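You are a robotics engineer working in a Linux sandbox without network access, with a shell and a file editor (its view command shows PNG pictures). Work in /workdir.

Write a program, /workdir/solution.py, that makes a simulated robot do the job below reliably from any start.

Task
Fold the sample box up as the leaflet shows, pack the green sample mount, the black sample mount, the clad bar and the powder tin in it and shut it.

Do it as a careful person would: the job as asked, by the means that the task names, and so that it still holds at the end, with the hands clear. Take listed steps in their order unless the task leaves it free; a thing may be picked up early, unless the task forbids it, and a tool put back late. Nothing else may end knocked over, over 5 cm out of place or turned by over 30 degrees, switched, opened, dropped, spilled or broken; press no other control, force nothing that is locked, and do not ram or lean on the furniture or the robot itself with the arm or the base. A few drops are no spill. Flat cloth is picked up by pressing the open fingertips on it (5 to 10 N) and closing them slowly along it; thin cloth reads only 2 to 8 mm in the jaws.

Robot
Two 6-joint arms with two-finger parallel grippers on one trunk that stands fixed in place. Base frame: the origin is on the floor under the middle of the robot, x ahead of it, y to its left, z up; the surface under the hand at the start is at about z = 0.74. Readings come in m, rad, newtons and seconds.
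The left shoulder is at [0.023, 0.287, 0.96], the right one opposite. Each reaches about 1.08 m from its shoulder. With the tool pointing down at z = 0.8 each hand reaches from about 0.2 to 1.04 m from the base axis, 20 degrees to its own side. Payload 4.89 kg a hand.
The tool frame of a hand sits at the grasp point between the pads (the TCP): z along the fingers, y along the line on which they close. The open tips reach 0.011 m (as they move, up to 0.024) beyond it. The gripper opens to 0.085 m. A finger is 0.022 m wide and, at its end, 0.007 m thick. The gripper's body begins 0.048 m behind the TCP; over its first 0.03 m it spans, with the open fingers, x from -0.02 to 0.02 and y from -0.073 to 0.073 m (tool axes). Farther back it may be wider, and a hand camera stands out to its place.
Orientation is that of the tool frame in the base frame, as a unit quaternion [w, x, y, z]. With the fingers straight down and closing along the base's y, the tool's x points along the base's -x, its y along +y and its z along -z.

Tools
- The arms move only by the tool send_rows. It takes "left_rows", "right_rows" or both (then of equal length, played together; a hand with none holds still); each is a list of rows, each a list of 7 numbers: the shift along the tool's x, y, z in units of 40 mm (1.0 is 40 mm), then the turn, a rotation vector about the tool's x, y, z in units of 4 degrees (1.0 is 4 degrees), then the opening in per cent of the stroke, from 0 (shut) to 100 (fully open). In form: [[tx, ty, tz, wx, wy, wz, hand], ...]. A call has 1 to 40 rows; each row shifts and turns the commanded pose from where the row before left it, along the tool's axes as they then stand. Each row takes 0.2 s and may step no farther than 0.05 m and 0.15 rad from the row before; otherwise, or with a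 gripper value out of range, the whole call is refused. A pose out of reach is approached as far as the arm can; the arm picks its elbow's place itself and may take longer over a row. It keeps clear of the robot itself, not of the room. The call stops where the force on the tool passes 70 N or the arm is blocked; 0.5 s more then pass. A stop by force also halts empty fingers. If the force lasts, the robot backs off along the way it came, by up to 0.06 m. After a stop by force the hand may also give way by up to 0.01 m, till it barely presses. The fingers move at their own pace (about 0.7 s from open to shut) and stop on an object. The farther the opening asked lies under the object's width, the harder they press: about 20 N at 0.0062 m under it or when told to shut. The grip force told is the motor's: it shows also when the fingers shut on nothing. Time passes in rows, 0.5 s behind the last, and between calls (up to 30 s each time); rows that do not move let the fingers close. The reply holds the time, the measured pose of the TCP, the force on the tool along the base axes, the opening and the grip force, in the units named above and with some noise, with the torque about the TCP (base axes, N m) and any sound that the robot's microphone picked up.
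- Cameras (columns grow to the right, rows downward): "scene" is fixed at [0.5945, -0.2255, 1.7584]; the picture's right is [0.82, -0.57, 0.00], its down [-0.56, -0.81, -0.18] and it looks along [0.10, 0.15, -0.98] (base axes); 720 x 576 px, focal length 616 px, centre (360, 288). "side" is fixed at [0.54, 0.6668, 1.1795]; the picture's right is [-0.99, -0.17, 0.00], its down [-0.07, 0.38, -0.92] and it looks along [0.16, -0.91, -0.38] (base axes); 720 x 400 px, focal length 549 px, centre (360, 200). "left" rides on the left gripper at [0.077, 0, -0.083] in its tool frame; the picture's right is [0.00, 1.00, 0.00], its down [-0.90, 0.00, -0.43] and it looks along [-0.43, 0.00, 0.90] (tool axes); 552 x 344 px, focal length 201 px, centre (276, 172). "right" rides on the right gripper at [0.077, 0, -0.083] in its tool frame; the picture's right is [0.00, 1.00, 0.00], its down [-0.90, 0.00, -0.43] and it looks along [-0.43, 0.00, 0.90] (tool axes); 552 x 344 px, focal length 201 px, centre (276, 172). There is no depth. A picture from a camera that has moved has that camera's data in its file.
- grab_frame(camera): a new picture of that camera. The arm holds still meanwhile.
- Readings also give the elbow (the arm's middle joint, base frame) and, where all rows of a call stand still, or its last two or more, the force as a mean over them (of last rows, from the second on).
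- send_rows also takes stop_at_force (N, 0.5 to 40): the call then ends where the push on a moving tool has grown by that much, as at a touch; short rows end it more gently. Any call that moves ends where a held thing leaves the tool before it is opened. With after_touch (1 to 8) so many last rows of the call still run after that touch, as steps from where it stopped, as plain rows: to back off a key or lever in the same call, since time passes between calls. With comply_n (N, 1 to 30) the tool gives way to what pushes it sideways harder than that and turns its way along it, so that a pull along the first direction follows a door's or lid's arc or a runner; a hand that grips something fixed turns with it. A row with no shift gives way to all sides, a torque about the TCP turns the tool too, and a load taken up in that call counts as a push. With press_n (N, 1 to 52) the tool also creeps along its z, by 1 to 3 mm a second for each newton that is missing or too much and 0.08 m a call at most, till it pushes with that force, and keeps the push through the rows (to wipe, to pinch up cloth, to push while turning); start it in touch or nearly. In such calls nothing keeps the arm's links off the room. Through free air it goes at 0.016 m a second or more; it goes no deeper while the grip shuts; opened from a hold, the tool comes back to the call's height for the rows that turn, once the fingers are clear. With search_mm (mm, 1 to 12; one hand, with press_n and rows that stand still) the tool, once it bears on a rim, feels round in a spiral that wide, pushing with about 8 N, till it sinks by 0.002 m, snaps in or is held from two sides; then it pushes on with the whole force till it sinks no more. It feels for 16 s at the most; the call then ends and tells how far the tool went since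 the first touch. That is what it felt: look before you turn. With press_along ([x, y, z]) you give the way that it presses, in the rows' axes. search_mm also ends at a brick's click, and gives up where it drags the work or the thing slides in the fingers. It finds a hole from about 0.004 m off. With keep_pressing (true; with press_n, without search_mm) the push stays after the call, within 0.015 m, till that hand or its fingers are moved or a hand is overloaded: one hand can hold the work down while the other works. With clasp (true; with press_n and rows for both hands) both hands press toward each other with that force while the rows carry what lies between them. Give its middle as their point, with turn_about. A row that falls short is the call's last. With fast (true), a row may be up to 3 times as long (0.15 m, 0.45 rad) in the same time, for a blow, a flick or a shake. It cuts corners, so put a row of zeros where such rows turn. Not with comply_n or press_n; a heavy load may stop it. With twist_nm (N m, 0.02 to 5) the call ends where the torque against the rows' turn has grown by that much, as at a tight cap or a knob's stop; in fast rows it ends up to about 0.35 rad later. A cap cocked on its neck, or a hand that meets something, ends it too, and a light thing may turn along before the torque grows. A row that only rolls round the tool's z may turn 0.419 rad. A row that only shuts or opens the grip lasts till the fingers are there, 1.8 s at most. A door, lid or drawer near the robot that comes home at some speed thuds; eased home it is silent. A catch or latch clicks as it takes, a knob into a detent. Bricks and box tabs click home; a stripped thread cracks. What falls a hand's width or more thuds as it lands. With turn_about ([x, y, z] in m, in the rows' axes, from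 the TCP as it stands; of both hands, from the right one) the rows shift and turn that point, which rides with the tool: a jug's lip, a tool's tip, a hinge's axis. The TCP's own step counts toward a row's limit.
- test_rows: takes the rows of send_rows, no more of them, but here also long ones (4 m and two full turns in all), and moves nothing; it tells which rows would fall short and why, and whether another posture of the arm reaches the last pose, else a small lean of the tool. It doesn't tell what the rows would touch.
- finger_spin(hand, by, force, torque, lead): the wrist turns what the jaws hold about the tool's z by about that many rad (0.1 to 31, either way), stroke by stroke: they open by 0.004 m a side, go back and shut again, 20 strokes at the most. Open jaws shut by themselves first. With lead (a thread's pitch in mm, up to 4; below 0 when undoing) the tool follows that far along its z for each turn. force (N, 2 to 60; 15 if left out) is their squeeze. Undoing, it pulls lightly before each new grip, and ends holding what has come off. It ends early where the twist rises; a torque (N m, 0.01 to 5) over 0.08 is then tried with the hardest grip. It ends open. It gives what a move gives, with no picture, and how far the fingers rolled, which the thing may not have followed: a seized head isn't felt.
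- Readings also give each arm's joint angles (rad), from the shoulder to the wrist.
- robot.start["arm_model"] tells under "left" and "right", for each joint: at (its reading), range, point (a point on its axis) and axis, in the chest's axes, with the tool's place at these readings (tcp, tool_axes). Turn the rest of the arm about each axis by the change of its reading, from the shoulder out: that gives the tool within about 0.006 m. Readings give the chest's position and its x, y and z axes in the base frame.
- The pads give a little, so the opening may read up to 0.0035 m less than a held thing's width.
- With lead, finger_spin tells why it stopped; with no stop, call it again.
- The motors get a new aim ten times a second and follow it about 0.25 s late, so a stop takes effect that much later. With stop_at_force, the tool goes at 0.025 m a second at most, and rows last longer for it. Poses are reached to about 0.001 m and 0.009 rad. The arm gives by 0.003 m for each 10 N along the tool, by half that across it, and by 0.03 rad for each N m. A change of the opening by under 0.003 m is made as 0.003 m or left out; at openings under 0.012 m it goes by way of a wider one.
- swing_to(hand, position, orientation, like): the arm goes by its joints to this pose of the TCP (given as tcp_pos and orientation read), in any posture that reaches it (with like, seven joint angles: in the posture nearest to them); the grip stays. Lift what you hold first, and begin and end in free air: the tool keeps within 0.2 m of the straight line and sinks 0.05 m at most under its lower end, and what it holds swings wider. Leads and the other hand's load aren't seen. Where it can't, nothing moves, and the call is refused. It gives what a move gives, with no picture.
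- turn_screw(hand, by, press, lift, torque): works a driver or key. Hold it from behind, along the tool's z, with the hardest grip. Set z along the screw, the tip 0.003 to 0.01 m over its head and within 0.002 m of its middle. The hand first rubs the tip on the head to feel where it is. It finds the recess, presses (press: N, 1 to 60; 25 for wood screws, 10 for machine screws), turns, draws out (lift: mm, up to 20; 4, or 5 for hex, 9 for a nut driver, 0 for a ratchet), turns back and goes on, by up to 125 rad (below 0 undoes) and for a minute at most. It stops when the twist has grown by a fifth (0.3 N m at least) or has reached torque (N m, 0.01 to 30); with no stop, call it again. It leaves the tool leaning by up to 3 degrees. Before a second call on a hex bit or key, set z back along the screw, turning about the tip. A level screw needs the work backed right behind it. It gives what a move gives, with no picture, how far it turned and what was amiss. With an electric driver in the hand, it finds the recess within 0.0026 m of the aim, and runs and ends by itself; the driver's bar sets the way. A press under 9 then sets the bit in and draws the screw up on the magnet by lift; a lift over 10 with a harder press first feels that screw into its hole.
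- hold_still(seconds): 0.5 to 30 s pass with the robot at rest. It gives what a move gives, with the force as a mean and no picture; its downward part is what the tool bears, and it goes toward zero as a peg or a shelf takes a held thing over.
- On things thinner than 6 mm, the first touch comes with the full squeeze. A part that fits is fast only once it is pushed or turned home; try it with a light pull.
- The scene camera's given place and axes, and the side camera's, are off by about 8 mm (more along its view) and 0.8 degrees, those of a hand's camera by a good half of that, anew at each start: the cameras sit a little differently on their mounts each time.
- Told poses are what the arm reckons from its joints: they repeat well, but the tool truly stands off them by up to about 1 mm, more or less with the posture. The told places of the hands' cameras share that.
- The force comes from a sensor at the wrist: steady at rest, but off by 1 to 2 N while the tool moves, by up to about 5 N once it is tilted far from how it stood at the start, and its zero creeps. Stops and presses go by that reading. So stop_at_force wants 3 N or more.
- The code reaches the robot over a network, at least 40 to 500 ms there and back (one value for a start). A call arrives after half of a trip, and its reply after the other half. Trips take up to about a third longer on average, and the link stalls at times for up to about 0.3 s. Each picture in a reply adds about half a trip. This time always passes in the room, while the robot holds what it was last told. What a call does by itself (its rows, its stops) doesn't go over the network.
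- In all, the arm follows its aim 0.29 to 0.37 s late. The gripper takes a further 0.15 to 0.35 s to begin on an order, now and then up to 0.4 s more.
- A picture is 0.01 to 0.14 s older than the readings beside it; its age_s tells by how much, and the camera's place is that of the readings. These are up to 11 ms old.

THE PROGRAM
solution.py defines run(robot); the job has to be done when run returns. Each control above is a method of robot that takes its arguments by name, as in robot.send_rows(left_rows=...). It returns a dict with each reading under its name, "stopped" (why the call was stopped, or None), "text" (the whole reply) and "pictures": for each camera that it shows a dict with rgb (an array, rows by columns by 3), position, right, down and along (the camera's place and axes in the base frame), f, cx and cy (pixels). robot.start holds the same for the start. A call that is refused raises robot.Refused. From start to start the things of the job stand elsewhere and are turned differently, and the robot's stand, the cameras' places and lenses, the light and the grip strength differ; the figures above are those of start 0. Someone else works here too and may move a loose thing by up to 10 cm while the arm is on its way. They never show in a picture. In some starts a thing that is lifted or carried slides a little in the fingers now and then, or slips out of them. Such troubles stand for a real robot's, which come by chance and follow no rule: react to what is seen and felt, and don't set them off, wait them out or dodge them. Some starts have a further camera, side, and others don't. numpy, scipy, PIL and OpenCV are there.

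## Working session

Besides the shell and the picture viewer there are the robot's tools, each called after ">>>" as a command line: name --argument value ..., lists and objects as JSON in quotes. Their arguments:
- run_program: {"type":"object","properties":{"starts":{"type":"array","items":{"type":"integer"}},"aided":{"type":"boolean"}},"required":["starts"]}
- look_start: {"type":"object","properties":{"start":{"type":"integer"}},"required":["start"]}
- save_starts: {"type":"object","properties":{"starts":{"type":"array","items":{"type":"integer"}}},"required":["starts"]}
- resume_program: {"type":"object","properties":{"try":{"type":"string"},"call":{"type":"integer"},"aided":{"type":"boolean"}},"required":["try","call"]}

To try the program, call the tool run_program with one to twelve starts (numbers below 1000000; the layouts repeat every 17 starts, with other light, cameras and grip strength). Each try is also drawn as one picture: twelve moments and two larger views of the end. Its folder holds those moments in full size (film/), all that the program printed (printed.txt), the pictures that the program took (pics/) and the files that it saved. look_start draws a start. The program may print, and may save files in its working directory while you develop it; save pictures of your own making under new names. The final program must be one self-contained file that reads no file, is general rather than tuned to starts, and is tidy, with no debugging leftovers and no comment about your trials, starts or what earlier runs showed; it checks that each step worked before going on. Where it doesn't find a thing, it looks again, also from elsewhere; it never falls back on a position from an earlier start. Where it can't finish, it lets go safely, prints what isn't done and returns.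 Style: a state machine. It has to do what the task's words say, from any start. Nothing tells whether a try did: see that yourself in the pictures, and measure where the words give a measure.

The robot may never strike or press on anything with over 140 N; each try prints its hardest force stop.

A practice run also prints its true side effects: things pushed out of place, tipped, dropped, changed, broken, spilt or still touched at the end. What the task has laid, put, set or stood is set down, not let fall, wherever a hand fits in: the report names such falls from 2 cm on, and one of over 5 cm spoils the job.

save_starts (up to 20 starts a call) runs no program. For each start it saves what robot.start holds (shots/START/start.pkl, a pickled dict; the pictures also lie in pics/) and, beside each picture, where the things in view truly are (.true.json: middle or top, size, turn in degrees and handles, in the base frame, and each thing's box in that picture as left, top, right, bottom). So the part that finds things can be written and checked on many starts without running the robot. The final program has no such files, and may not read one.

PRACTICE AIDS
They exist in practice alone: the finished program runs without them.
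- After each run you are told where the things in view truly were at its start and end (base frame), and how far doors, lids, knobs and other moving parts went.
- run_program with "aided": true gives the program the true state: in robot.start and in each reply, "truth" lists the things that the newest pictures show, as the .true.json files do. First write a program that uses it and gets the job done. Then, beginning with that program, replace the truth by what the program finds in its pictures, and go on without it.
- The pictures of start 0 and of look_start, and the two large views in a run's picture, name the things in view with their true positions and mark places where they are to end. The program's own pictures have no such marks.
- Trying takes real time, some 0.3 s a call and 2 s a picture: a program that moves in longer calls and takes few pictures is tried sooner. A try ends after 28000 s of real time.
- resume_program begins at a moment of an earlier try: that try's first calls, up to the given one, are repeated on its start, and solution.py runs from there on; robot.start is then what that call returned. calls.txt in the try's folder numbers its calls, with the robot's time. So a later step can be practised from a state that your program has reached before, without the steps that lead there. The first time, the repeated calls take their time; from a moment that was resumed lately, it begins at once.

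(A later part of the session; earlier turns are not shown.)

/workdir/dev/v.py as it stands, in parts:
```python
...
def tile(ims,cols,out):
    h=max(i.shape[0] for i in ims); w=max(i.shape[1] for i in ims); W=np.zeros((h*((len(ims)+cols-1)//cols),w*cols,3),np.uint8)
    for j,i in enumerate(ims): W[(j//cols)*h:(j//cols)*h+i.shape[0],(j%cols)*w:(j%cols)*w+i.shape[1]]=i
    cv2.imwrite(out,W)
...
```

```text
truly, at the start (base frame, m): sample box middle [0.713, -0.14, 0.741], turned -87.0 degrees; green sample mount middle [0.618, 0.032, 0.75], turned 40.0 degrees; sample box inside top [0.714, -0.14, 0.743], turned -87.0 degrees; black sample mount middle [0.835, 0.038, 0.75], turned -58.0 degrees; clad bar middle [0.58, -0.363, 0.749], turned 102.0 degrees; powder tin middle [0.741, -0.411, 0.752], turned 127.0 degrees; outer cone middle [0.73, 0.315, 0.876], turned -90.0 degrees; union nut middle [0.73, 0.315, 0.839], turned -90.0 degrees; sample box left front ear middle [0.61, -0.034, 0.741], turned to 0.0 degrees (shut 90.0, open 0.0); sample box left side middle [0.708, -0.029, 0.741], turned to 0.0 degrees (shut 90.0, open 0.0); sample box right front ear middle [0.621, -0.256, 0.741], turned to 0.0 degrees (shut 90.0, open 0.0); scrap tray middle [0.81, 0.16, 0.752], turned -90.0 degrees; sample box inner wall middle [0.571, -0.147, 0.741], turned to 0.0 degrees (shut 90.0, open 0.0); sample box wall top middle [0.594, -0.146, 0.741], turned to 0.0 degrees (shut 90.0, open 0.0); sample box front wall middle [0.617, -0.145, 0.741], turned to -0.0 degrees (shut 90.0, open 0.0); sample box left back ear middle [0.803, -0.025, 0.741], turned to 0.0 degrees (shut 90.0, open 0.0)
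truly, at the end (base frame, m): sample box middle [0.599, -0.14, 0.741], turned -85.0 degrees; green sample mount middle [0.571, -0.109, 0.753], turned 45.0 degrees; sample box inside top [0.601, -0.14, 0.743], turned -85.0 degrees; black sample mount middle [0.625, -0.104, 0.753], turned -53.0 degrees; clad bar middle [0.634, -0.172, 0.752], turned 95.0 degrees; powder tin middle [0.579, -0.174, 0.755], turned 131.0 degrees; sample box right front ear middle [0.531, -0.213, 0.761], turned to 89.5 degrees (shut 90.0, open 0.0); sample box wall top middle [0.526, -0.146, 0.78], turned to 92.4 degrees (shut 90.0, open 0.0); sample box front wall middle [0.523, -0.146, 0.761], turned to 89.2 degrees (shut 90.0, open 0.0); sample box inner wall middle [0.53, -0.145, 0.761], turned to 86.6 degrees (shut 90.0, open 0.0); sample box lid flap middle [0.535, -0.145, 0.758], turned to 95.0 degrees (shut 90.0, open 0.0); sample box right side middle [0.607, -0.231, 0.761], turned to 89.3 degrees (shut 90.0, open 0.0); sample box right lid wing middle [0.609, -0.227, 0.762], turned to 87.1 degrees (shut 90.0, open 0.0); sample box left front ear middle [0.521, -0.078, 0.761], turned to 89.5 degrees (shut 90.0, open 0.0); outer cone middle [0.73, 0.315, 0.876], turned -90.0 degrees; sample box lid middle [0.604, -0.139, 0.777], turned to 92.2 degrees (shut 90.0, open 0.0)
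truly, parts that move: sample box left front ear turns from 90 (shut) to 0 (open) degrees: 0 at the start, -41.3 to 153.6 on the way, 89.5 at the end; sample box left side turns from 90 (shut) to 0 (open) degrees: 0 at the start, -0.1 to 149.6 on the way, 89.3 at the end; sample box right front ear turns from 90 (shut) to 0 (open) degrees: 0 at the start, -39.5 to 152.9 on the way, 89.5 at the end; sample box inner wall turns from 90 (shut) to 0 (open) degrees: 0 at the start, -0.2 to 109.3 on the way, 86.6 at the end; sample box wall top turns from 90 (shut) to 0 (open) degrees: 0 at the start, -0.5 to 98.3 on the way, 92.4 at the end; sample box front wall turns from 90 (shut) to 0 (open) degrees: -0 at the start, -0 to 90.7 on the way, 89.2 at the end; sample box left back ear turns from 90 (shut) to 0 (open) degrees: 0 at the start, -41.3 to 154.1 on the way, 90 at the end; sample box right side turns from 90 (shut) to 0 (open) degrees: 0 at the start, -0.1 to 149.1 on the way, 89.3 at the end
The box is folded, packed and shut.

start 133: the program ran to its end; ended at 1225 s after 473 calls; force stops 0; side effects: none; picture: runs/057_start133/film.png
truly, at the start (base frame, m): sample box middle [0.666, -0.234, 0.741], turned -119.0 degrees; green sample mount middle [0.661, 0.084, 0.75], turned 90.0 degrees; sample box inside top [0.667, -0.235, 0.743], turned -119.0 degrees; black sample mount middle [0.604, -0.013, 0.75], turned 51.0 degrees; clad bar middle [0.574, -0.554, 0.749], turned -12.0 degrees; powder tin middle [0.663, -0.428, 0.752], turned -103.0 degrees; sample box right front ear middle [0.527, -0.283, 0.741], turned to 0.0 degrees (shut 90.0, open 0.0); sample box right side middle [0.611, -0.331, 0.741], turned to 0.0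 degrees (shut 90.0, open 0.0); sample box front wall middle [0.582, -0.187, 0.741], turned to -0.0 degrees (shut 90.0, open 0.0); sample box right back ear middle [0.695, -0.378, 0.741], turned to 0.0 degrees (shut 90.0, open 0.0); sample box wall top middle [0.562, -0.176, 0.741], turned to 0.0 degrees (shut 90.0, open 0.0); sample box inner wall middle [0.542, -0.165, 0.741], turned to 0.0 degrees (shut 90.0, open 0.0); sample box left front ear middle [0.635, -0.09, 0.741], turned to 0.0 degrees (shut 90.0, open 0.0); outer cone middle [0.68, 0.265, 0.876], turned -90.0 degrees; sample box back wall middle [0.75, -0.282, 0.741], turned to -0.0 degrees (shut 90.0, open 0.0); sample box left side middle [0.72, -0.137, 0.741], turned to 0.0 degrees (shut 90.0, open 0.0)
truly, at the end (base frame, m): sample box middle [0.564, -0.141, 0.741], turned -86.0 degrees; green sample mount middle [0.537, -0.109, 0.753], turned 93.0 degrees; sample box inside top [0.566, -0.141, 0.743], turned -86.0 degrees; black sample mount middle [0.591, -0.106, 0.753], turned 55.0 degrees; clad bar middle [0.598, -0.173, 0.752], turned -86.0 degrees; powder tin middle [0.543, -0.174, 0.755], turned -99.0 degrees; sample box right front ear middle [0.495, -0.213, 0.761], turned to 89.5 degrees (shut 90.0, open 0.0); sample box wall top middle [0.49, -0.146, 0.78], turned to 90.3 degrees (shut 90.0, open 0.0); sample box front wall middle [0.487, -0.146, 0.761], turned to 89.2 degrees (shut 90.0, open 0.0); sample box inner wall middle [0.494, -0.146, 0.761], turned to 88.7 degrees (shut 90.0, open 0.0); sample box lid flap middle [0.501, -0.146, 0.759], turned to 99.7 degrees (shut 90.0, open 0.0); sample box right side middle [0.57, -0.233, 0.761], turned to 89.6 degrees (shut 90.0, open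 0.0); sample box right lid wing middle [0.573, -0.229, 0.762], turned to 87.1 degrees (shut 90.0, open 0.0); outer cone middle [0.68, 0.265, 0.876], turned -90.0 degrees; sample box lid middle [0.568, -0.141, 0.777], turned to 92.1 degrees (shut 90.0, open 0.0); union nut middle [0.68, 0.265, 0.839], turned -90.0 degrees
truly, parts that move: sample box right front ear turns from 90 (shut) to 0 (open) degrees: 0 at the start, -47.6 to 152.9 on the way, 89.5 at the end; sample box right side turns from 90 (shut) to 0 (open) degrees: 0 at the start, -0.1 to 151.2 on the way, 89.6 at the end; sample box front wall turns from 90 (shut) to 0 (open) degrees: -0 at the start, -0 to 90.7 on the way, 89.2 at the end; sample box right back ear turns from 90 (shut) to 0 (open) degrees: 0 at the start, -47.6 to 153.6 on the way, 90.1 at the end; sample box wall top turns from 90 (shut) to 0 (open) degrees: 0 at the start, -0.5 to 98.6 on the way, 90.3 at the end; sample box inner wall turns from 90 (shut) to 0 (open) degrees: 0 at the start, -0.7 to 106.9 on the way, 88.7 at the end; sample box left front ear turns from 90 (shut) to 0 (open) degrees: 0 at the start, -37 to 154.5 on the way, 89.5 at the end; sample box back wall turns from 90 (shut) to 0 (open) degrees: -0 at the start, -0.3 to 87.6 on the way, 87.6 at the end
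The box is folded, packed and shut.

start 136: the program ran to its end; ended at 1039 s after 450 calls; force stops 0; side effects: none; picture: runs/057_start136/film.png
truly, at the start (base frame, m): sample box middle [0.695, -0.121, 0.741], turned -82.0 degrees; green sample mount middle [0.625, 0.067, 0.75], turned -18.0 degrees; sample box inside top [0.697, -0.121, 0.743], turned -82.0 degrees; black sample mount middle [0.673, 0.138, 0.75], turned 79.0 degrees; clad bar middle [0.644, -0.393, 0.749], turned -89.0 degrees; powder tin middle [0.897, -0.357, 0.752], turned -131.0 degrees; outer cone middle [0.73, 0.315, 0.876], turned -90.0 degrees; union nut middle [0.73, 0.315, 0.839], turned -90.0 degrees; sample box left side middle [0.68, -0.011, 0.741], turned to 0.0 degrees (shut 90.0, open 0.0); sample box left front ear middle [0.584, -0.024, 0.741], turned to 0.0 degrees (shut 90.0, open 0.0); sample box right front ear middle [0.613, -0.244, 0.741], turned to 0.0 degrees (shut 90.0, open 0.0); sample box left back ear middle [0.775, 0.001, 0.741], turned to 0.0 degrees (shut 90.0, open 0.0); scrap tray middle [0.81, 0.16, 0.752], turned -90.0 degrees; sample box inner wall middle [0.554, -0.14, 0.741], turned to 0.0 degrees (shut 90.0, open 0.0); sample box wall top middle [0.577, -0.137, 0.741], turned to 0.0 degrees (shut 90.0, open 0.0); sample box right side middle [0.71, -0.231, 0.741], turned to 0.0 degrees (shut 90.0, open 0.0)
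truly, at the end (base frame, m): sample box middle [0.598, -0.14, 0.741], turned -86.0 degrees; green sample mount middle [0.57, -0.109, 0.753], turned -13.0 degrees; sample box inside top [0.599, -0.14, 0.743], turned -86.0 degrees; black sample mount middle [0.624, -0.105, 0.753], turned 83.0 degrees; clad bar middle [0.632, -0.171, 0.752], turned -86.0 degrees; powder tin middle [0.577, -0.174, 0.755], turned -127.0 degrees; sample box right front ear middle [0.53, -0.213, 0.761], turned to 89.5 degrees (shut 90.0, open 0.0); sample box wall top middle [0.524, -0.146, 0.78], turned to 89.4 degrees (shut 90.0, open 0.0); sample box front wall middle [0.521, -0.146, 0.761], turned to 89.2 degrees (shut 90.0, open 0.0); sample box inner wall middle [0.528, -0.145, 0.761], turned to 89.5 degrees (shut 90.0, open 0.0); sample box lid flap middle [0.534, -0.145, 0.759], turned to 98.9 degrees (shut 90.0, open 0.0); sample box right side middle [0.605, -0.232, 0.761], turned to 89.5 degrees (shut 90.0, open 0.0); sample box right lid wing middle [0.607, -0.228, 0.762], turned to 87.1 degrees (shut 90.0, open 0.0); sample box left front ear middle [0.519, -0.078, 0.761], turned to 89.5 degrees (shut 90.0, open 0.0); sample box lid middle [0.602, -0.14, 0.777], turned to 92.0 degrees (shut 90.0, open 0.0); outer cone middle [0.73, 0.315, 0.876], turned -90.0 degrees
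truly, parts that move: sample box left side turns from 90 (shut) to 0 (open) degrees: 0 at the start, 0 to 149.3 on the way, 89.4 at the end; sample box left front ear turns from 90 (shut) to 0 (open) degrees: 0 at the start, -39.7 to 152.1 on the way, 89.5 at the end; sample box right front ear turns from 90 (shut) to 0 (open) degrees: 0 at the start, -45 to 153.5 on the way, 89.5 at the end; sample box left back ear turns from 90 (shut) to 0 (open) degrees: 0 at the start, -39.7 to 153.2 on the way, 89.9 at the end; sample box inner wall turns from 90 (shut) to 0 (open) degrees: 0 at the start, -0.1 to 109.5 on the way, 89.5 at the end; sample box wall top turns from 90 (shut) to 0 (open) degrees: 0 at the start, -0.4 to 98.4 on the way, 89.4 at the end; sample box right side turns from 90 (shut) to 0 (open) degrees: 0 at the start, -0.1 to 150.5 on the way, 89.5 at the end; sample box front wall turns from 90 (shut) to 0 (open) degrees: -0 at the start, -0 to 90.7 on the way, 89.2 at the end
pack clad bar: the clad bar is not between the fingers
The box is folded, packed and shut.

start 121: the program ran to its end; ended at 1245 s after 532 calls; force stops 0; side effects: none; picture: runs/057_start121/film.png
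truly, at the start (base frame, m): sample box middle [0.758, -0.213, 0.741], turned -112.0 degrees; green sample mount middle [0.767, 0.147, 0.75], turned 21.0 degrees; sample box inside top [0.759, -0.214, 0.743], turned -112.0 degrees; black sample mount middle [0.692, -0.015, 0.75], turned -55.0 degrees; clad bar middle [0.675, -0.387, 0.749], turned -23.0 degrees; powder tin middle [0.852, -0.468, 0.752], turned -11.0 degrees; outer cone middle [0.78, 0.265, 0.876], turned -90.0 degrees; union nut middle [0.78, 0.265, 0.839], turned -90.0 degrees; sample box right front ear middle [0.625, -0.279, 0.741], turned to 0.0 degrees (shut 90.0, open 0.0); sample box left front ear middle [0.71, -0.074, 0.741], turned to 0.0 degrees (shut 90.0, open 0.0); sample box right side middle [0.715, -0.316, 0.741], turned to 0.0 degrees (shut 90.0, open 0.0); sample box inner wall middle [0.627, -0.159, 0.741], turned to 0.0 degrees (shut 90.0, open 0.0); sample box wall top middle [0.648, -0.168, 0.741], turned to 0.0 degrees (shut 90.0, open 0.0); sample box front wall middle [0.669, -0.177, 0.741], turned to -0.0 degrees (shut 90.0, open 0.0); scrap tray middle [0.86, 0.11, 0.752], turned -90.0 degrees; sample box left side middle [0.8, -0.111, 0.741], turned to 0.0 degrees (shut 90.0, open 0.0)
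truly, at the end (base frame, m): sample box middle [0.641, -0.149, 0.741], turned -88.0 degrees; green sample mount middle [0.613, -0.115, 0.753], turned -7.0 degrees; sample box inside top [0.643, -0.149, 0.743], turned -88.0 degrees; black sample mount middle [0.669, -0.114, 0.753], turned -61.0 degrees; clad bar middle [0.674, -0.181, 0.752], turned -88.0 degrees; powder tin middle [0.618, -0.183, 0.755], turned -9.0 degrees; sample box right front ear middle [0.571, -0.219, 0.761], turned to 89.5 degrees (shut 90.0, open 0.0); sample box wall top middle [0.568, -0.152, 0.78], turned to 89.7 degrees (shut 90.0, open 0.0); sample box front wall middle [0.564, -0.152, 0.761], turned to 89.2 degrees (shut 90.0, open 0.0); sample box inner wall middle [0.571, -0.152, 0.761], turned to 89.2 degrees (shut 90.0, open 0.0); sample box lid flap middle [0.578, -0.151, 0.76], turned to 100.2 degrees (shut 90.0, open 0.0); sample box right side middle [0.645, -0.24, 0.761], turned to 89.3 degrees (shut 90.0, open 0.0); sample box right lid wing middle [0.647, -0.236, 0.763], turned to 87.1 degrees (shut 90.0, open 0.0); sample box left front ear middle [0.565, -0.084, 0.761], turned to 89.5 degrees (shut 90.0, open 0.0)
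truly, parts that move: sample box right front ear turns from 90 (shut) to 0 (open) degrees: 0 at the start, -44.1 to 153.9 on the way, 89.5 at the end; sample box left front ear turns from 90 (shut) to 0 (open) degrees: 0 at the start, -43.4 to 144 on the way, 89.5 at the end; sample box right side turns from 90 (shut) to 0 (open) degrees: 0 at the start, -0.1 to 150.3 on the way, 89.3 at the end; sample box inner wall turns from 90 (shut) to 0 (open) degrees: 0 at the start, -0.6 to 109 on the way, 89.2 at the end; sample box wall top turns from 90 (shut) to 0 (open) degrees: 0 at the start, -0.5 to 98.4 on the way, 89.7 at the end; sample box front wall turns from 90 (shut) to 0 (open) degrees: -0 at the start, -0 to 90.7 on the way, 89.2 at the end; sample box left side turns from 90 (shut) to 0 (open) degrees: 0 at the start, 0 to 150.1 on the way, 89.4 at the end; sample box back wall turns from 90 (shut) to 0 (open) degrees: -0 at the start, -0.3 to 90.6 on the way, 90.6 at the end
pack black sample mount: the black sample mount slipped out of the fingers
The box is folded, packed and shut.

start 134: the program ran to its end; ended at 1075 s after 506 calls; force stops 0; side effects: none; picture: runs/057_start134/film.png
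truly, at the start (base frame, m): sample box middle [0.731, -0.257, 0.741], turned -82.0 degrees; green sample mount middle [0.647, -0.032, 0.75], turned 92.0 degrees; sample box inside top [0.733, -0.256, 0.743], turned -82.0 degrees; black sample mount middle [0.864, -0.048, 0.75], turned -61.0 degrees; clad bar middle [0.973, -0.405, 0.749], turned -41.0 degrees; powder tin middle [0.588, -0.436, 0.752], turned 143.0 degrees; outer cone middle [0.78, 0.265, 0.876], turned -90.0 degrees; sample box left side middle [0.716, -0.146, 0.741], turned to 0.0 degrees (shut 90.0, open 0.0); sample box left front ear middle [0.62, -0.16, 0.741], turned to 0.0 degrees (shut 90.0, open 0.0); union nut middle [0.78, 0.265, 0.839], turned -90.0 degrees; scrap tray middle [0.86, 0.11, 0.752], turned -90.0 degrees; sample box left back ear middle [0.811, -0.134, 0.741], turned to 0.0 degrees (shut 90.0, open 0.0); sample box inner wall middle [0.591, -0.275, 0.741], turned to 0.0 degrees (shut 90.0, open 0.0); sample box wall top middle [0.613, -0.272, 0.741], turned to 0.0 degrees (shut 90.0, open 0.0); sample box right front ear middle [0.649, -0.38, 0.741], turned to 0.0 degrees (shut 90.0, open 0.0); sample box front wall middle [0.636, -0.269, 0.741], turned to -0.0 degrees (shut 90.0, open 0.0)
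truly, at the end (base frame, m): sample box middle [0.641, -0.151, 0.741], turned -85.0 degrees; green sample mount middle [0.612, -0.115, 0.753], turned 104.0 degrees; sample box inside top [0.643, -0.151, 0.743], turned -85.0 degrees; black sample mount middle [0.746, 0.067, 0.75], turned -61.0 degrees; clad bar middle [0.973, -0.405, 0.749], turned -41.0 degrees; powder tin middle [0.588, -0.436, 0.752], turned 143.0 degrees; sample box right front ear middle [0.574, -0.224, 0.761], turned to 89.5 degrees (shut 90.0, open 0.0); sample box wall top middle [0.568, -0.157, 0.781], turned to 88.5 degrees (shut 90.0, open 0.0); sample box front wall middle [0.564, -0.157, 0.761], turned to 89.2 degrees (shut 90.0, open 0.0); sample box inner wall middle [0.571, -0.157, 0.762], turned to 90.5 degrees (shut 90.0, open 0.0); sample box right side middle [0.649, -0.242, 0.761], turned to 88.8 degrees (shut 90.0, open 0.0); sample box left front ear middle [0.562, -0.09, 0.761], turned to 89.5 degrees (shut 90.0, open 0.0)
truly, parts that move: sample box left side turns from 90 (shut) to 0 (open) degrees: 0 at the start, -0.2 to 150.4 on the way, 89.3 at the end; sample box left front ear turns from 90 (shut) to 0 (open) degrees: 0 at the start, -44.5 to 152.8 on the way, 89.5 at the end; sample box left back ear turns from 90 (shut) to 0 (open) degrees: 0 at the start, -44.5 to 153.4 on the way, 89.5 at the end; sample box inner wall turns from 90 (shut) to 0 (open) degrees: 0 at the start, -0.3 to 109.5 on the way, 90.5 at the end; sample box wall top turns from 90 (shut) to 0 (open) degrees: 0 at the start, -0.6 to 98.3 on the way, 88.5 at the end; sample box right front ear turns from 90 (shut) to 0 (open) degrees: 0 at the start, -33.5 to 153 on the way, 89.5 at the end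; sample box front wall turns from 90 (shut) to 0 (open) degrees: -0 at the start, -0 to 90.8 on the way, 89.2 at the end; sample box right side turns from 90 (shut) to 0 (open) degrees: 0 at the start, -0.1 to 147.7 on the way, 88.8 at the end
pack green sample mount: the green sample mount slipped out of the fingers
Gave up at 'find_items'. Not done: packing the black sample mount, packing the clad bar, packing the powder tin, shutting the box.

start 127: the program ran to its end; ended at 990 s after 448 calls; force stops 0; side effects: none; picture: runs/057_start127/film.png
truly, at the start (base frame, m): sample box middle [0.57, -0.135, 0.741], turned -77.0 degrees; green sample mount middle [0.594, 0.137, 0.75], turned -100.0 degrees; sample box inside top [0.572, -0.135, 0.743], turned -77.0 degrees; black sample mount middle [0.541, 0.054, 0.75], turned -107.0 degrees; clad bar middle [0.534, -0.432, 0.749], turned -110.0 degrees; powder tin middle [0.74, -0.37, 0.752], turned -47.0 degrees; sample box left back ear middle [0.638, -0.005, 0.741], turned to 0.0 degrees (shut 90.0, open 0.0); sample box left side middle [0.545, -0.027, 0.741], turned to 0.0 degrees (shut 90.0, open 0.0); outer cone middle [0.63, 0.315, 0.876], turned -90.0 degrees; sample box left lid wing middle [0.732, 0.007, 0.741], turned to 0.0 degrees (shut 90.0, open 0.0); scrap tray middle [0.71, 0.16, 0.752], turned -90.0 degrees; union nut middle [0.63, 0.315, 0.839], turned -90.0 degrees; sample box left front ear middle [0.45, -0.049, 0.741], turned to 0.0 degrees (shut 90.0, open 0.0); sample box back wall middle [0.664, -0.113, 0.741], turned to -0.0 degrees (shut 90.0, open 0.0); sample box lid middle [0.752, -0.092, 0.741], turned to 0.0 degrees (shut 90.0, open 0.0);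 sample box right front ear middle [0.501, -0.265, 0.741], turned to 0.0 degrees (shut 90.0, open 0.0)
truly, at the end (base frame, m): sample box middle [0.514, -0.143, 0.741], turned -83.0 degrees; green sample mount middle [0.485, -0.112, 0.753], turned -93.0 degrees; sample box inside top [0.516, -0.142, 0.743], turned -83.0 degrees; black sample mount middle [0.539, -0.105, 0.753], turned -100.0 degrees; clad bar middle [0.549, -0.171, 0.752], turned -83.0 degrees; powder tin middle [0.496, -0.176, 0.755], turned -39.0 degrees; sample box right front ear middle [0.45, -0.218, 0.761], turned to 89.5 degrees (shut 90.0, open 0.0); sample box wall top middle [0.441, -0.151, 0.78], turned to 89.7 degrees (shut 90.0, open 0.0); outer cone middle [0.63, 0.315, 0.876], turned -90.0 degrees; sample box front wall middle [0.438, -0.152, 0.761], turned to 89.2 degrees (shut 90.0, open 0.0); sample box inner wall middle [0.445, -0.151, 0.761], turned to 89.3 degrees (shut 90.0, open 0.0); sample box right side middle [0.525, -0.234, 0.761], turned to 89.6 degrees (shut 90.0, open 0.0); sample box right lid wing middle [0.528, -0.229, 0.762], turned to 87.1 degrees (shut 90.0, open 0.0); sample box lid flap middle [0.451, -0.15, 0.758], turned to 99.4 degrees (shut 90.0, open 0.0); union nut middle [0.63, 0.315, 0.839], turned -90.0 degrees; burnt lens middle [0.6, 0.455, 0.748], turned -90.0 degrees
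truly, parts that move: sample box left back ear turns from 90 (shut) to 0 (open) degrees: 0 at the start, -36.5 to 156.7 on the way, 90.3 at the end; sample box left side turns from 90 (shut) to 0 (open) degrees: 0 at the start, -0.1 to 148.4 on the way, 89.4 at the end; sample box left lid wing turns from 90 (shut) to 0 (open) degrees: 0 at the start, 0 to 123.5 on the way, 87.1 at the end; sample box left front ear turns from 90 (shut) to 0 (open) degrees: 0 at the start, -36.6 to 160.3 on the way, 89.5 at the end; sample box back wall turns from 90 (shut) to 0 (open) degrees: -0 at the start, -0.3 to 90.6 on the way, 90.6 at the end; sample box lid turns from 90 (shut) to 0 (open) degrees: 0 at the start, -0.3 to 92.2 on the way, 92.2 at the end; sample box right front ear turns from 90 (shut) to 0 (open) degrees: 0 at the start, -47.3 to 155.1 on the way, 89.5 at the end; sample box inner wall turns from 90 (shut) to 0 (open) degrees: 0 at the start, 0 to 109.5 on the way, 89.3 at the end
The box is folded, packed and shut.
```

```bash
cd /workdir; ls runs/057_start134 runs/057_start134/pics | tail -60; grep -n -i "left the tool\|thud" runs/057_start134/calls.txt | head; tail -90 runs/057_start134/calls.txt | cut -c1-200
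```

```text
473_scene.json
473_scene.png
475_left.json
475_left.png
485_scene.json
485_scene.png
487_left.json
487_left.png
489_scene.json
489_scene.png
491_scene.json
491_scene.png
493_scene.json
493_scene.png
495_left.json
495_left.png
497_scene.json
497_scene.png
499_scene.json
499_scene.png
501_scene.json
501_scene.png
503_left.json
503_left.png
505_scene.json
505_scene.png
507_scene.json
507_scene.png
509_scene.json
509_scene.png
511_left.json
511_left.png
513_scene.json
513_scene.png
515_scene.json
515_scene.png
517_scene.json
517_scene.png
519_left.json
519_left.png
521_scene.json
521_scene.png
523_scene.json
523_scene.png
525_scene.json
525_scene.png
527_left.json
527_left.png
529_scene.json
529_scene.png
531_scene.json
531_scene.png
533_scene.json
533_scene.png
535_left.json
535_left.png
537_scene.json
537_scene.png
539_scene.json
539_scene.png
417 898.2 s send_rows
418 900.5 s send_rows
419 902.9 s send_rows
420 904.8 s send_rows
421 906.8 s send_rows
422 908.1 s send_rows
423 909.1 s send_rows
424 913.5 s send_rows
425 913.8 s grab_frame
426 919.0 s send_rows
427 919.2 s grab_frame
428 919.6 s grab_frame
429 920.0 s grab_frame
430 926.4 s send_rows
431 926.6 s grab_frame
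432 931.2 s send_rows
433 931.4 s grab_frame
434 935.2 s send_rows
435 935.5 s grab_frame
436 937.3 s send_rows
437 937.5 s grab_frame
438 943.5 s send_rows
439 943.8 s grab_frame
440 945.2 s send_rows
441 947.4 s send_rows
442 949.9 s send_rows
443 953.7 s send_rows
444 956.0 s send_rows
445 958.2 s send_rows
446 960.2 s send_rows
447 961.7 s send_rows
448 966.8 s send_rows
449 967.1 s grab_frame
450 972.0 s send_rows
451 972.2 s grab_frame
452 976.2 s send_rows
453 976.4 s grab_frame
454 978.3 s send_rows
455 978.6 s grab_frame
456 981.4 s send_rows
457 981.7 s grab_frame
458 986.6 s send_rows
459 986.9 s grab_frame
460 990.8 s send_rows
461 991.0 s grab_frame
462 992.9 s send_rows
463 993.1 s grab_frame
464 996.3 s send_rows
465 996.6 s grab_frame
466 1001.9 s send_rows
467 1002.2 s grab_frame
468 1006.1 s send_rows
469 1006.3 s grab_frame
470 1008.2 s send_rows
471 1008.5 s grab_frame
472 1011.8 s send_rows
473 1012.0 s grab_frame
474 1017.3 s send_rows
475 1017.5 s grab_frame
476 1021.5 s send_rows
477 1021.7 s grab_frame
478 1023.6 s send_rows
479 1023.8 s grab_frame
480 1027.1 s send_rows
481 1027.4 s grab_frame
482 1032.5 s send_rows
483 1032.9 s grab_frame
484 1036.8 s send_rows
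485 1037.0 s grab_frame
486 1038.9 s send_rows
487 1039.1 s grab_frame
488 1042.1 s send_rows
489 1042.3 s grab_frame
490 1047.7 s send_rows
491 1047.9 s grab_frame
492 1051.8 s send_rows
493 1052.1 s grab_frame
494 1054.0 s send_rows
495 1054.3 s grab_frame
496 1057.5 s send_rows
497 1057.8 s grab_frame
498 1063.0 s send_rows
499 1063.4 s grab_frame
500 1067.2 s send_rows
501 1067.5 s grab_frame
502 1069.4 s send_rows
503 1069.7 s grab_frame
504 1072.2 s send_rows
505 1073.3 s send_rows
506 1074.9 s send_rows
```

View /workdir/runs/057_start134/film.png

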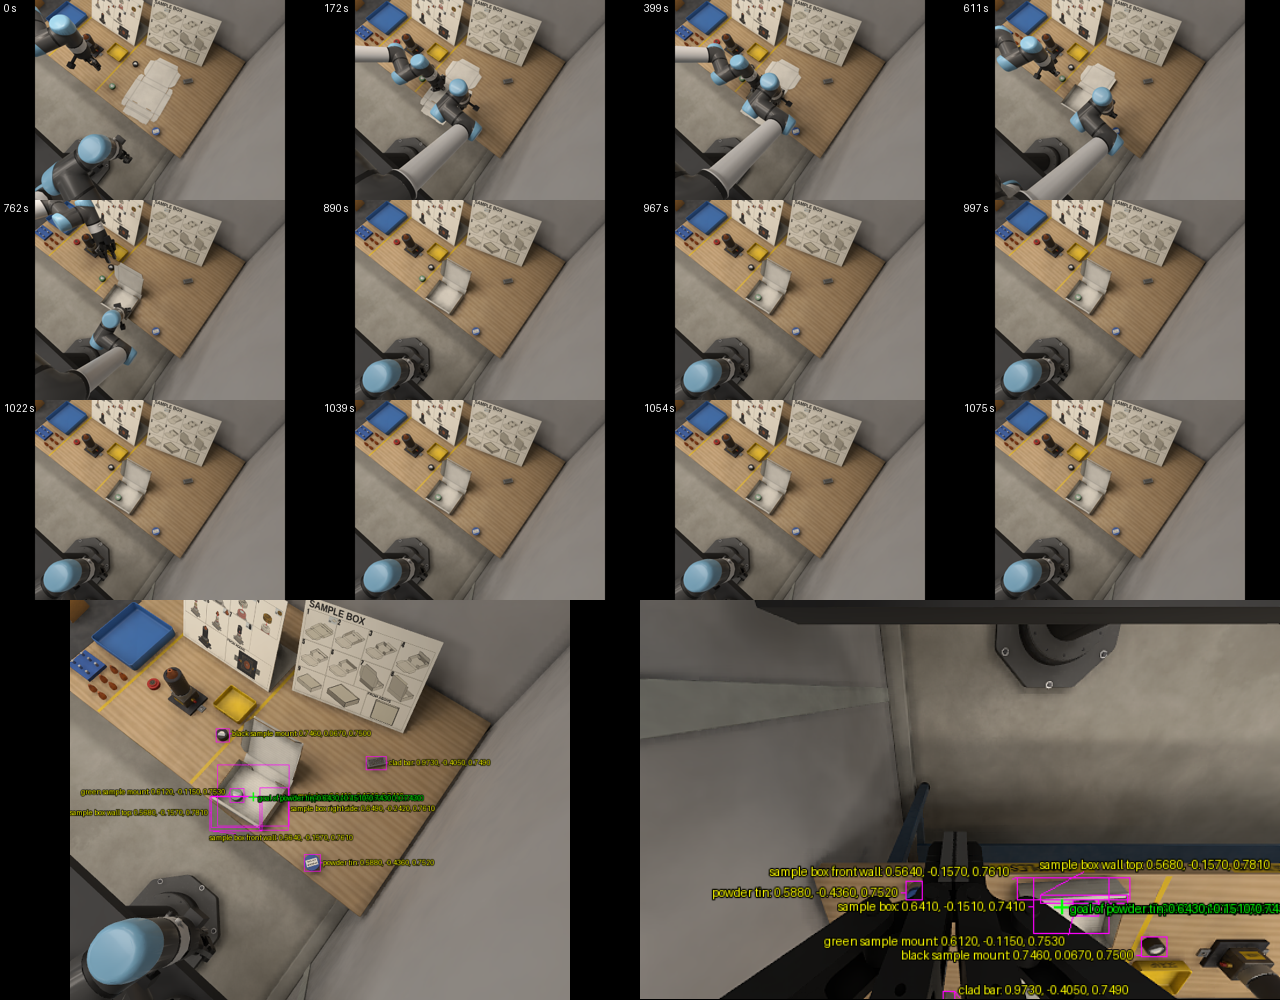

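```bash
cd /workdir && cat dev/v.py; cat dev/hook.py; ls runs/057_start134/pics | grep png | tr '\n' ' ' | tail -c 900
```

```text
import sys,glob,json,os,pickle,time
import numpy as np,cv2
np.set_printoptions(precision=2,suppress=True,linewidth=170)
for f in sorted(glob.glob('/workdir/src/*.py')): exec(compile(open(f).read(),f,'exec'))
def pic(path):
    c=json.load(open(path.replace('.png','.json'))); c['rgb']=cv2.imread(path)[:,:,::-1].copy(); return c
def view(path,err=None,blockers=()):
    v=View(path.split('_')[-1][:-4],pic(path),np.zeros(6) if err is None else err,blockers); v.path=path; return v
def truth(i):
    T={}
    for f in glob.glob(f'/workdir/shots/{i}/pics/*.true.json'):
        for t in json.load(open(f))['things']: T[t['name']]=t
    return T
def trueplace(i):
    t=truth(i)['sample box']; return Place(t['centre'][0]*1000,t['centre'][1]*1000,wrap(t['yaw']+90))
def draw(v,place,folds,k=2,reach=2.5):
    im=cv2.resize(v.rgb.astype(np.uint8)[:,:,::-1],None,fx=k,fy=k,interpolation=cv2.INTER_CUBIC)
    E=expected_edges(v,place,folds); F=find_edges(E,reach); m=edge_misses([F],place,folds); ok={(i,f) for i,f,x in zip(F.index,F.face,m) if abs(x)<1}
    for i,f,kind,p in zip(E.index,E.face,E.kind,E.pixel):
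        cv2.circle(im,tuple(np.round(((p+0.5)*k-0.5)*8).astype(int)),10,[(0,160,0),(255,120,0),(0,220,220)][kind] if (i,f) in ok else [(0,0,255),(255,0,255),(0,120,255)][kind],-1,cv2.LINE_AA,3)
    return im
def tile(ims,cols,out):
    h=max(i.shape[0] for i in ims); w=max(i.shape[1] for i in ims); W=np.zeros((h*((len(ims)+cols-1)//cols),w*cols,3),np.uint8)
    for j,i in enumerate(ims): W[(j//cols)*h:(j//cols)*h+i.shape[0],(j%cols)*w:(j%cols)*w+i.shape[1]]=i
    cv2.imwrite(out,W)
class FakeStart:
    def __init__(s,i): s.start=pickle.load(open(f'/workdir/shots/{i}/start.pkl','rb'))
def startview(i,cam):
    H=Hands(FakeStart(i)); return View(cam,H.reply['pictures'][cam],np.zeros(6),np.vstack([H.balls(h) for h in HANDS]))
exec(open('/workdir/dev/hook.py').read().split('KINDS =')[1].split('_print =')[0].join(['KINDS =','']))
def state(run,n): return rich(pickle.load(open(f'/workdir/runs/{run}/state_{n}.pkl','rb')))
def picfiles(run):
    calls=[l.split() for l in open(f'/workdir/runs/{run}/calls.txt')]
    ns=[int(c[0]) for c in calls if 'grab_frame' in c]
    fs=[f for f in sorted(glob.glob(f'/workdir/runs/{run}/pics/*.png'),key=lambda f:int(os.path.basename(f).split('_')[0])) if not os.path.basename(f).startswith('000')]
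    return dict(zip(ns[len(ns)-len(fs):],fs))
def shots(run):
    out={}
    p=f'/workdir/runs/{run}/shots.pkl'
    if os.path.exists(p):
        f=open(p,'rb')
        while True:
            try: d=pickle.load(f); out[d['n']]=d
            except EOFError: break
    return out
def runviews(run,ns,S):
    out=[]; P=picfiles(run); B=shots(run)
    for n in ns:
        f=P[n]; c=f.split('_')[-1][:-4]
        out.append(view(f,S['errors'][c],B[n]['balls'] if n in B else ()))
    return out

def truefolds(d):
    T=d['truth']; F={}
    for n in PANELS:
        t=T.get('sample box '+n.replace('wing','lid wing').replace('flap','lid flap'))
        F[n]=t['now'] if t and 'now' in t else d['folds'][n]
    if F['lid']>80: F['back wall']=89.; F['left wing']=F['right wing']=87.
    return F
def looks(run):
    """groups of consecutive pictures"""
    B=shots(run); P=picfiles(run); out=[]
    for n in sorted(B):
        if out and out[-1][-1]==n-1: out[-1].append(n)
        else: out.append([n])
    return [g for g in out if B[g[-1]]['camera']=='scene' and B[g[0]]['box'] and any(np.any(e) for e in B[g[0]]['errors'].values())]
_C={}
def getlook(run,g):
    if run not in _C: _C[run]=shots(run),picfiles(run)
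    B,P=_C[run]; V=[view(P[n],B[n]['errors'][B[n]['camera']],B[n]['balls']) for n in g]; d=B[g[-1]]; t=d['truth']['sample box']
    return V,Place(t['centre'][0]*1000,t['centre'][1]*1000,wrap(t['yaw']+90)),truefolds(d),d
def short(n): return "".join(w[0] for w in n.split()) if n!='flap' else 'fl'


# ================= development hook (not part of the final program)
import pickle, time, traceback, base64
np.set_printoptions(precision=1, suppress=True, linewidth=200)
LOG = open("log.txt", "w"); SHOTS = open("shots.pkl", "wb")
def log(*a): print(*a, file=LOG, flush=True)
def short(n): return "".join(w[0] for w in n.replace("sample box ", "").replace("lid wing","wing").split()) if n not in ("flap", "sample box flap") else "fl"
class Spy:
    def __init__(s, r): s.r, s.start, s.Refused, s.n, s.job, s.T, s.seen = r, r.start, r.Refused, CALL0, None, {}, {}
    def __getattr__(s, name):
        def call(**k):
            rep = getattr(s.r, name)(**k); s.n += 1; J = s.job
            for t in rep.get("truth") or []: s.T[t["name"]] = t
            if name == "grab_frame":
                pickle.dump(dict(n=s.n, camera=k["camera"], balls=np.vstack([J.hands.balls(h) for h in HANDS]), truth=dict(s.T), box=J.box and tuple(J.box), folds=dict(J.folds), errors=J.errors), SHOTS); SHOTS.flush()
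                return rep
            J.hands.reply = rep; box = J.box or TABLE; msg = f"#{s.n} {rep['clock']:.0f}s " + ("wait" if name == "hold_still" else "".join(o[0] for o in k if "rows" not in o))
            for h in HANDS:
                f = box.axes.T @ J.hands.force(h)
                if h + "_rows" in k or name == "hold_still":
                    msg += f" |{h[0]} {box.from_table(J.hands.tip(h))} e{box.axes.T @ (J.hands.measured(h).point - J.hands.aim[h].point)} F{f.round().astype(int)} o{J.hands.opening(h):.1f}".replace("  ", " ").replace("[ ", "[")
                elif np.abs(f).max() > 4: msg += f" |{h[0]} F{f.round().astype(int)}"
            extra = [l[:70] for l in rep["text"].split("\n") if not l.startswith(("left_", "right_", "chest", "clock", "left joints", "right joints"))]
            log(msg, *extra, s.changes()); return rep
        return call
    def folds(s): return {short(n): round(t["now"]) for n, t in s.T.items() if "now" in t and n.startswith("sample box")}
    def changes(s):
        now = s.folds(); new = {k: v for k, v in now.items() if abs(s.seen.get(k, 0) - v) > 1}; s.seen.update(new)
        return " ".join(f"{k}:{v}" for k, v in new.items())
    def miss(s, place):
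        t = s.T.get("sample box")
        return "" if not t else f"miss {place.origin[:2] - np.array(t['centre'][:2]) * 1000} {(place.yaw - t['yaw']) % 180 - 90:.1f}"
class Stop(BaseException): pass
class DevJob(Job):
    def next_state(s):
        st = Job.next_state(s); spy = s.hands.robot
        log(f"== after #{spy.n} next {st} box {np.array(s.box) if s.box else None} cpu {time.process_time():.0f} true {' '.join(f'{k}:{v}' for k, v in spy.folds().items() if v)}")
        d = {k: v for k, v in s.__dict__.items() if k != "hands"}; d["aim"] = s.hands.aim; d["start"] = {k: spy.start[k] for k in ("arm_model", "chest position")}; d["T"] = spy.T
        pickle.dump(plain(d), open(f"state_{spy.n}.pkl", "wb"))
        if st and STOP and " ".join(st).startswith(STOP): raise Stop
        return st
    def measure(s, views, place):
        unsure = list(s.guesses[0]); f = Job.measure(s, views, place); spy = s.hands.robot; T = spy.folds()
        log(f"   look#{spy.n} match {f.match:.2f} doubt {f.doubt:.2f} moved {f.place.origin[:2] - place.origin[:2]} {f.place.yaw - place.yaw:.1f}", spy.miss(f.place), *[f"{short(n)} {f.folds[n]:.0f}/{T.get(short(n))}" for n in unsure])
        if CHEAT and "sample box" in spy.T:
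            folds = {n: spy.T.get("sample box " + n.replace("wing", "lid wing"), spy.T.get("sample box " + n, {})).get("now", f.folds[n]) for n in PANELS}
            t = spy.T["sample box"]; true = Place(t["centre"][0] * 1000, t["centre"][1] * 1000, wrap(t["yaw"] + 90))
            g = fit_box(views, true, folds, (), (4, 2.5)); log(f"      cheat match {g.match:.2f} doubt {g.doubt:.2f}", spy.miss(g.place))
            return Fit(g.place if np.linalg.norm(g.place.origin - true.origin) < 2.2 and abs(wrap(g.place.yaw - true.yaw)) < 1 else true, folds, 1, 0)
        return f
    def map_table(s, view, *a):
        Job.map_table(s, view, *a); T = s.hands.robot.T
        log(f"   items#{s.hands.robot.n} {view.camera}", *[f"{n[:5]} {np.array(p)}" + (f" miss {np.linalg.norm(p.origin[:2] - np.array(T[n]['centre'][:2]) * 1000):.1f}" if n in T else "") for n, p in s.items.items()])
    def carry(s, name, grasp, way, *a):
        log("   carry", name, tuple(grasp), np.array(way[-1])); return Job.carry(s, name, grasp, way, *a)
    def survey(s):
        Job.survey(s); log("   table", np.array(s.table), s.hands.robot.miss(s.box), {k: v.round(1).tolist() for k, v in s.errors.items()})
KINDS = {c.__name__: c for c in (Place, Table, Hold, Pose)}
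def plain(v):
    if type(v).__name__ in KINDS: return ("NT", type(v).__name__, [plain(x) for x in v])
    if isinstance(v, Area): return ("AREA", np.packbits(v.distances == 0))
    if type(v) is dict: return {k: plain(x) for k, x in v.items()}
    if type(v) is tuple: return ("T", [plain(x) for x in v])
    return v
def rich(v):
    if type(v) is dict: return {k: rich(x) for k, x in v.items()}
    if type(v) is tuple:
        if v[0] == "NT": return KINDS[v[1]](*map(rich, v[2]))
        if v[0] == "AREA": return Area(np.unpackbits(v[1])[:Area.GRID[..., 0].size].reshape(Area.GRID.shape[:2]))
        return tuple(map(rich, v[1]))
    return v
_print = print
def print(*a, **k):
    if "file" not in k: log("!!", *a)
    _print(*a, **k)
def run(robot):
    spy = Spy(robot)
    if STATE:
        import zlib
        d = rich(pickle.loads(zlib.decompress(base64.b64decode(STATE)))); spy.start = {**d.pop("start"), **robot.hold_still(seconds=0.5)}; spy.T = d.pop("T"); spy.n += 1
    job = spy.job = DevJob(spy)
    if STATE:
        job.hands.aim = d.pop("aim"); job.__dict__.update(d)
    try: job.run()
    except Stop: pass
    except Exception: log(traceback.format_exc()); raise
left.png 381_right.png 382_scene.png 385_left.png 386_right.png 387_scene.png 393_left.png 394_right.png 395_scene.png 404_left.png 405_right.png 406_scene.png 409_left.png 410_right.png 411_scene.png 418_left.png 419_right.png 420_scene.png 430_left.png 431_right.png 432_scene.png 435_left.png 436_scene.png 443_scene.png 444_left.png 445_right.png 446_scene.png 449_scene.png 452_left.png 461_scene.png 463_left.png 464_right.png 465_scene.png 467_scene.png 469_left.png 471_scene.png 473_scene.png 475_left.png 485_scene.png 487_left.png 489_scene.png 491_scene.png 493_scene.png 495_left.png 497_scene.png 499_scene.png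 501_scene.png 503_left.png 505_scene.png 507_scene.png 509_scene.png 511_left.png 513_scene.png 515_scene.png 517_scene.png 519_left.png 521_scene.png 523_scene.png 525_scene.png 527_left.png 529_scene.png 531_scene.png 533_scene.png 535_left.png 537_scene.png 539_scene.png 
```

```bash
cd /workdir && cat > dev/t25.py <<'E'
exec(open('/workdir/dev/v.py').read())
R='/workdir/runs/057_start134/pics/'
ims=[]
for n in ('461_scene','467_scene','473_scene','485_scene'):
    im=cv2.imread(R+n+'.png')[150:400,170:370]; ims.append(cv2.resize(im,None,fx=2,fy=2,interpolation=cv2.INTER_CUBIC))
tile(ims,4,'/workdir/a.png')
a=cv2.imread('/workdir/a.png')
b=np.hstack([cv2.imread(R+n+'.png') for n in ('452_left','475_left','487_left')])[:, :a.shape[1]]
cv2.imwrite('/workdir/a.png',np.vstack([a,b]))
E
python3 dev/t25.py
```

```text
(no output)
```

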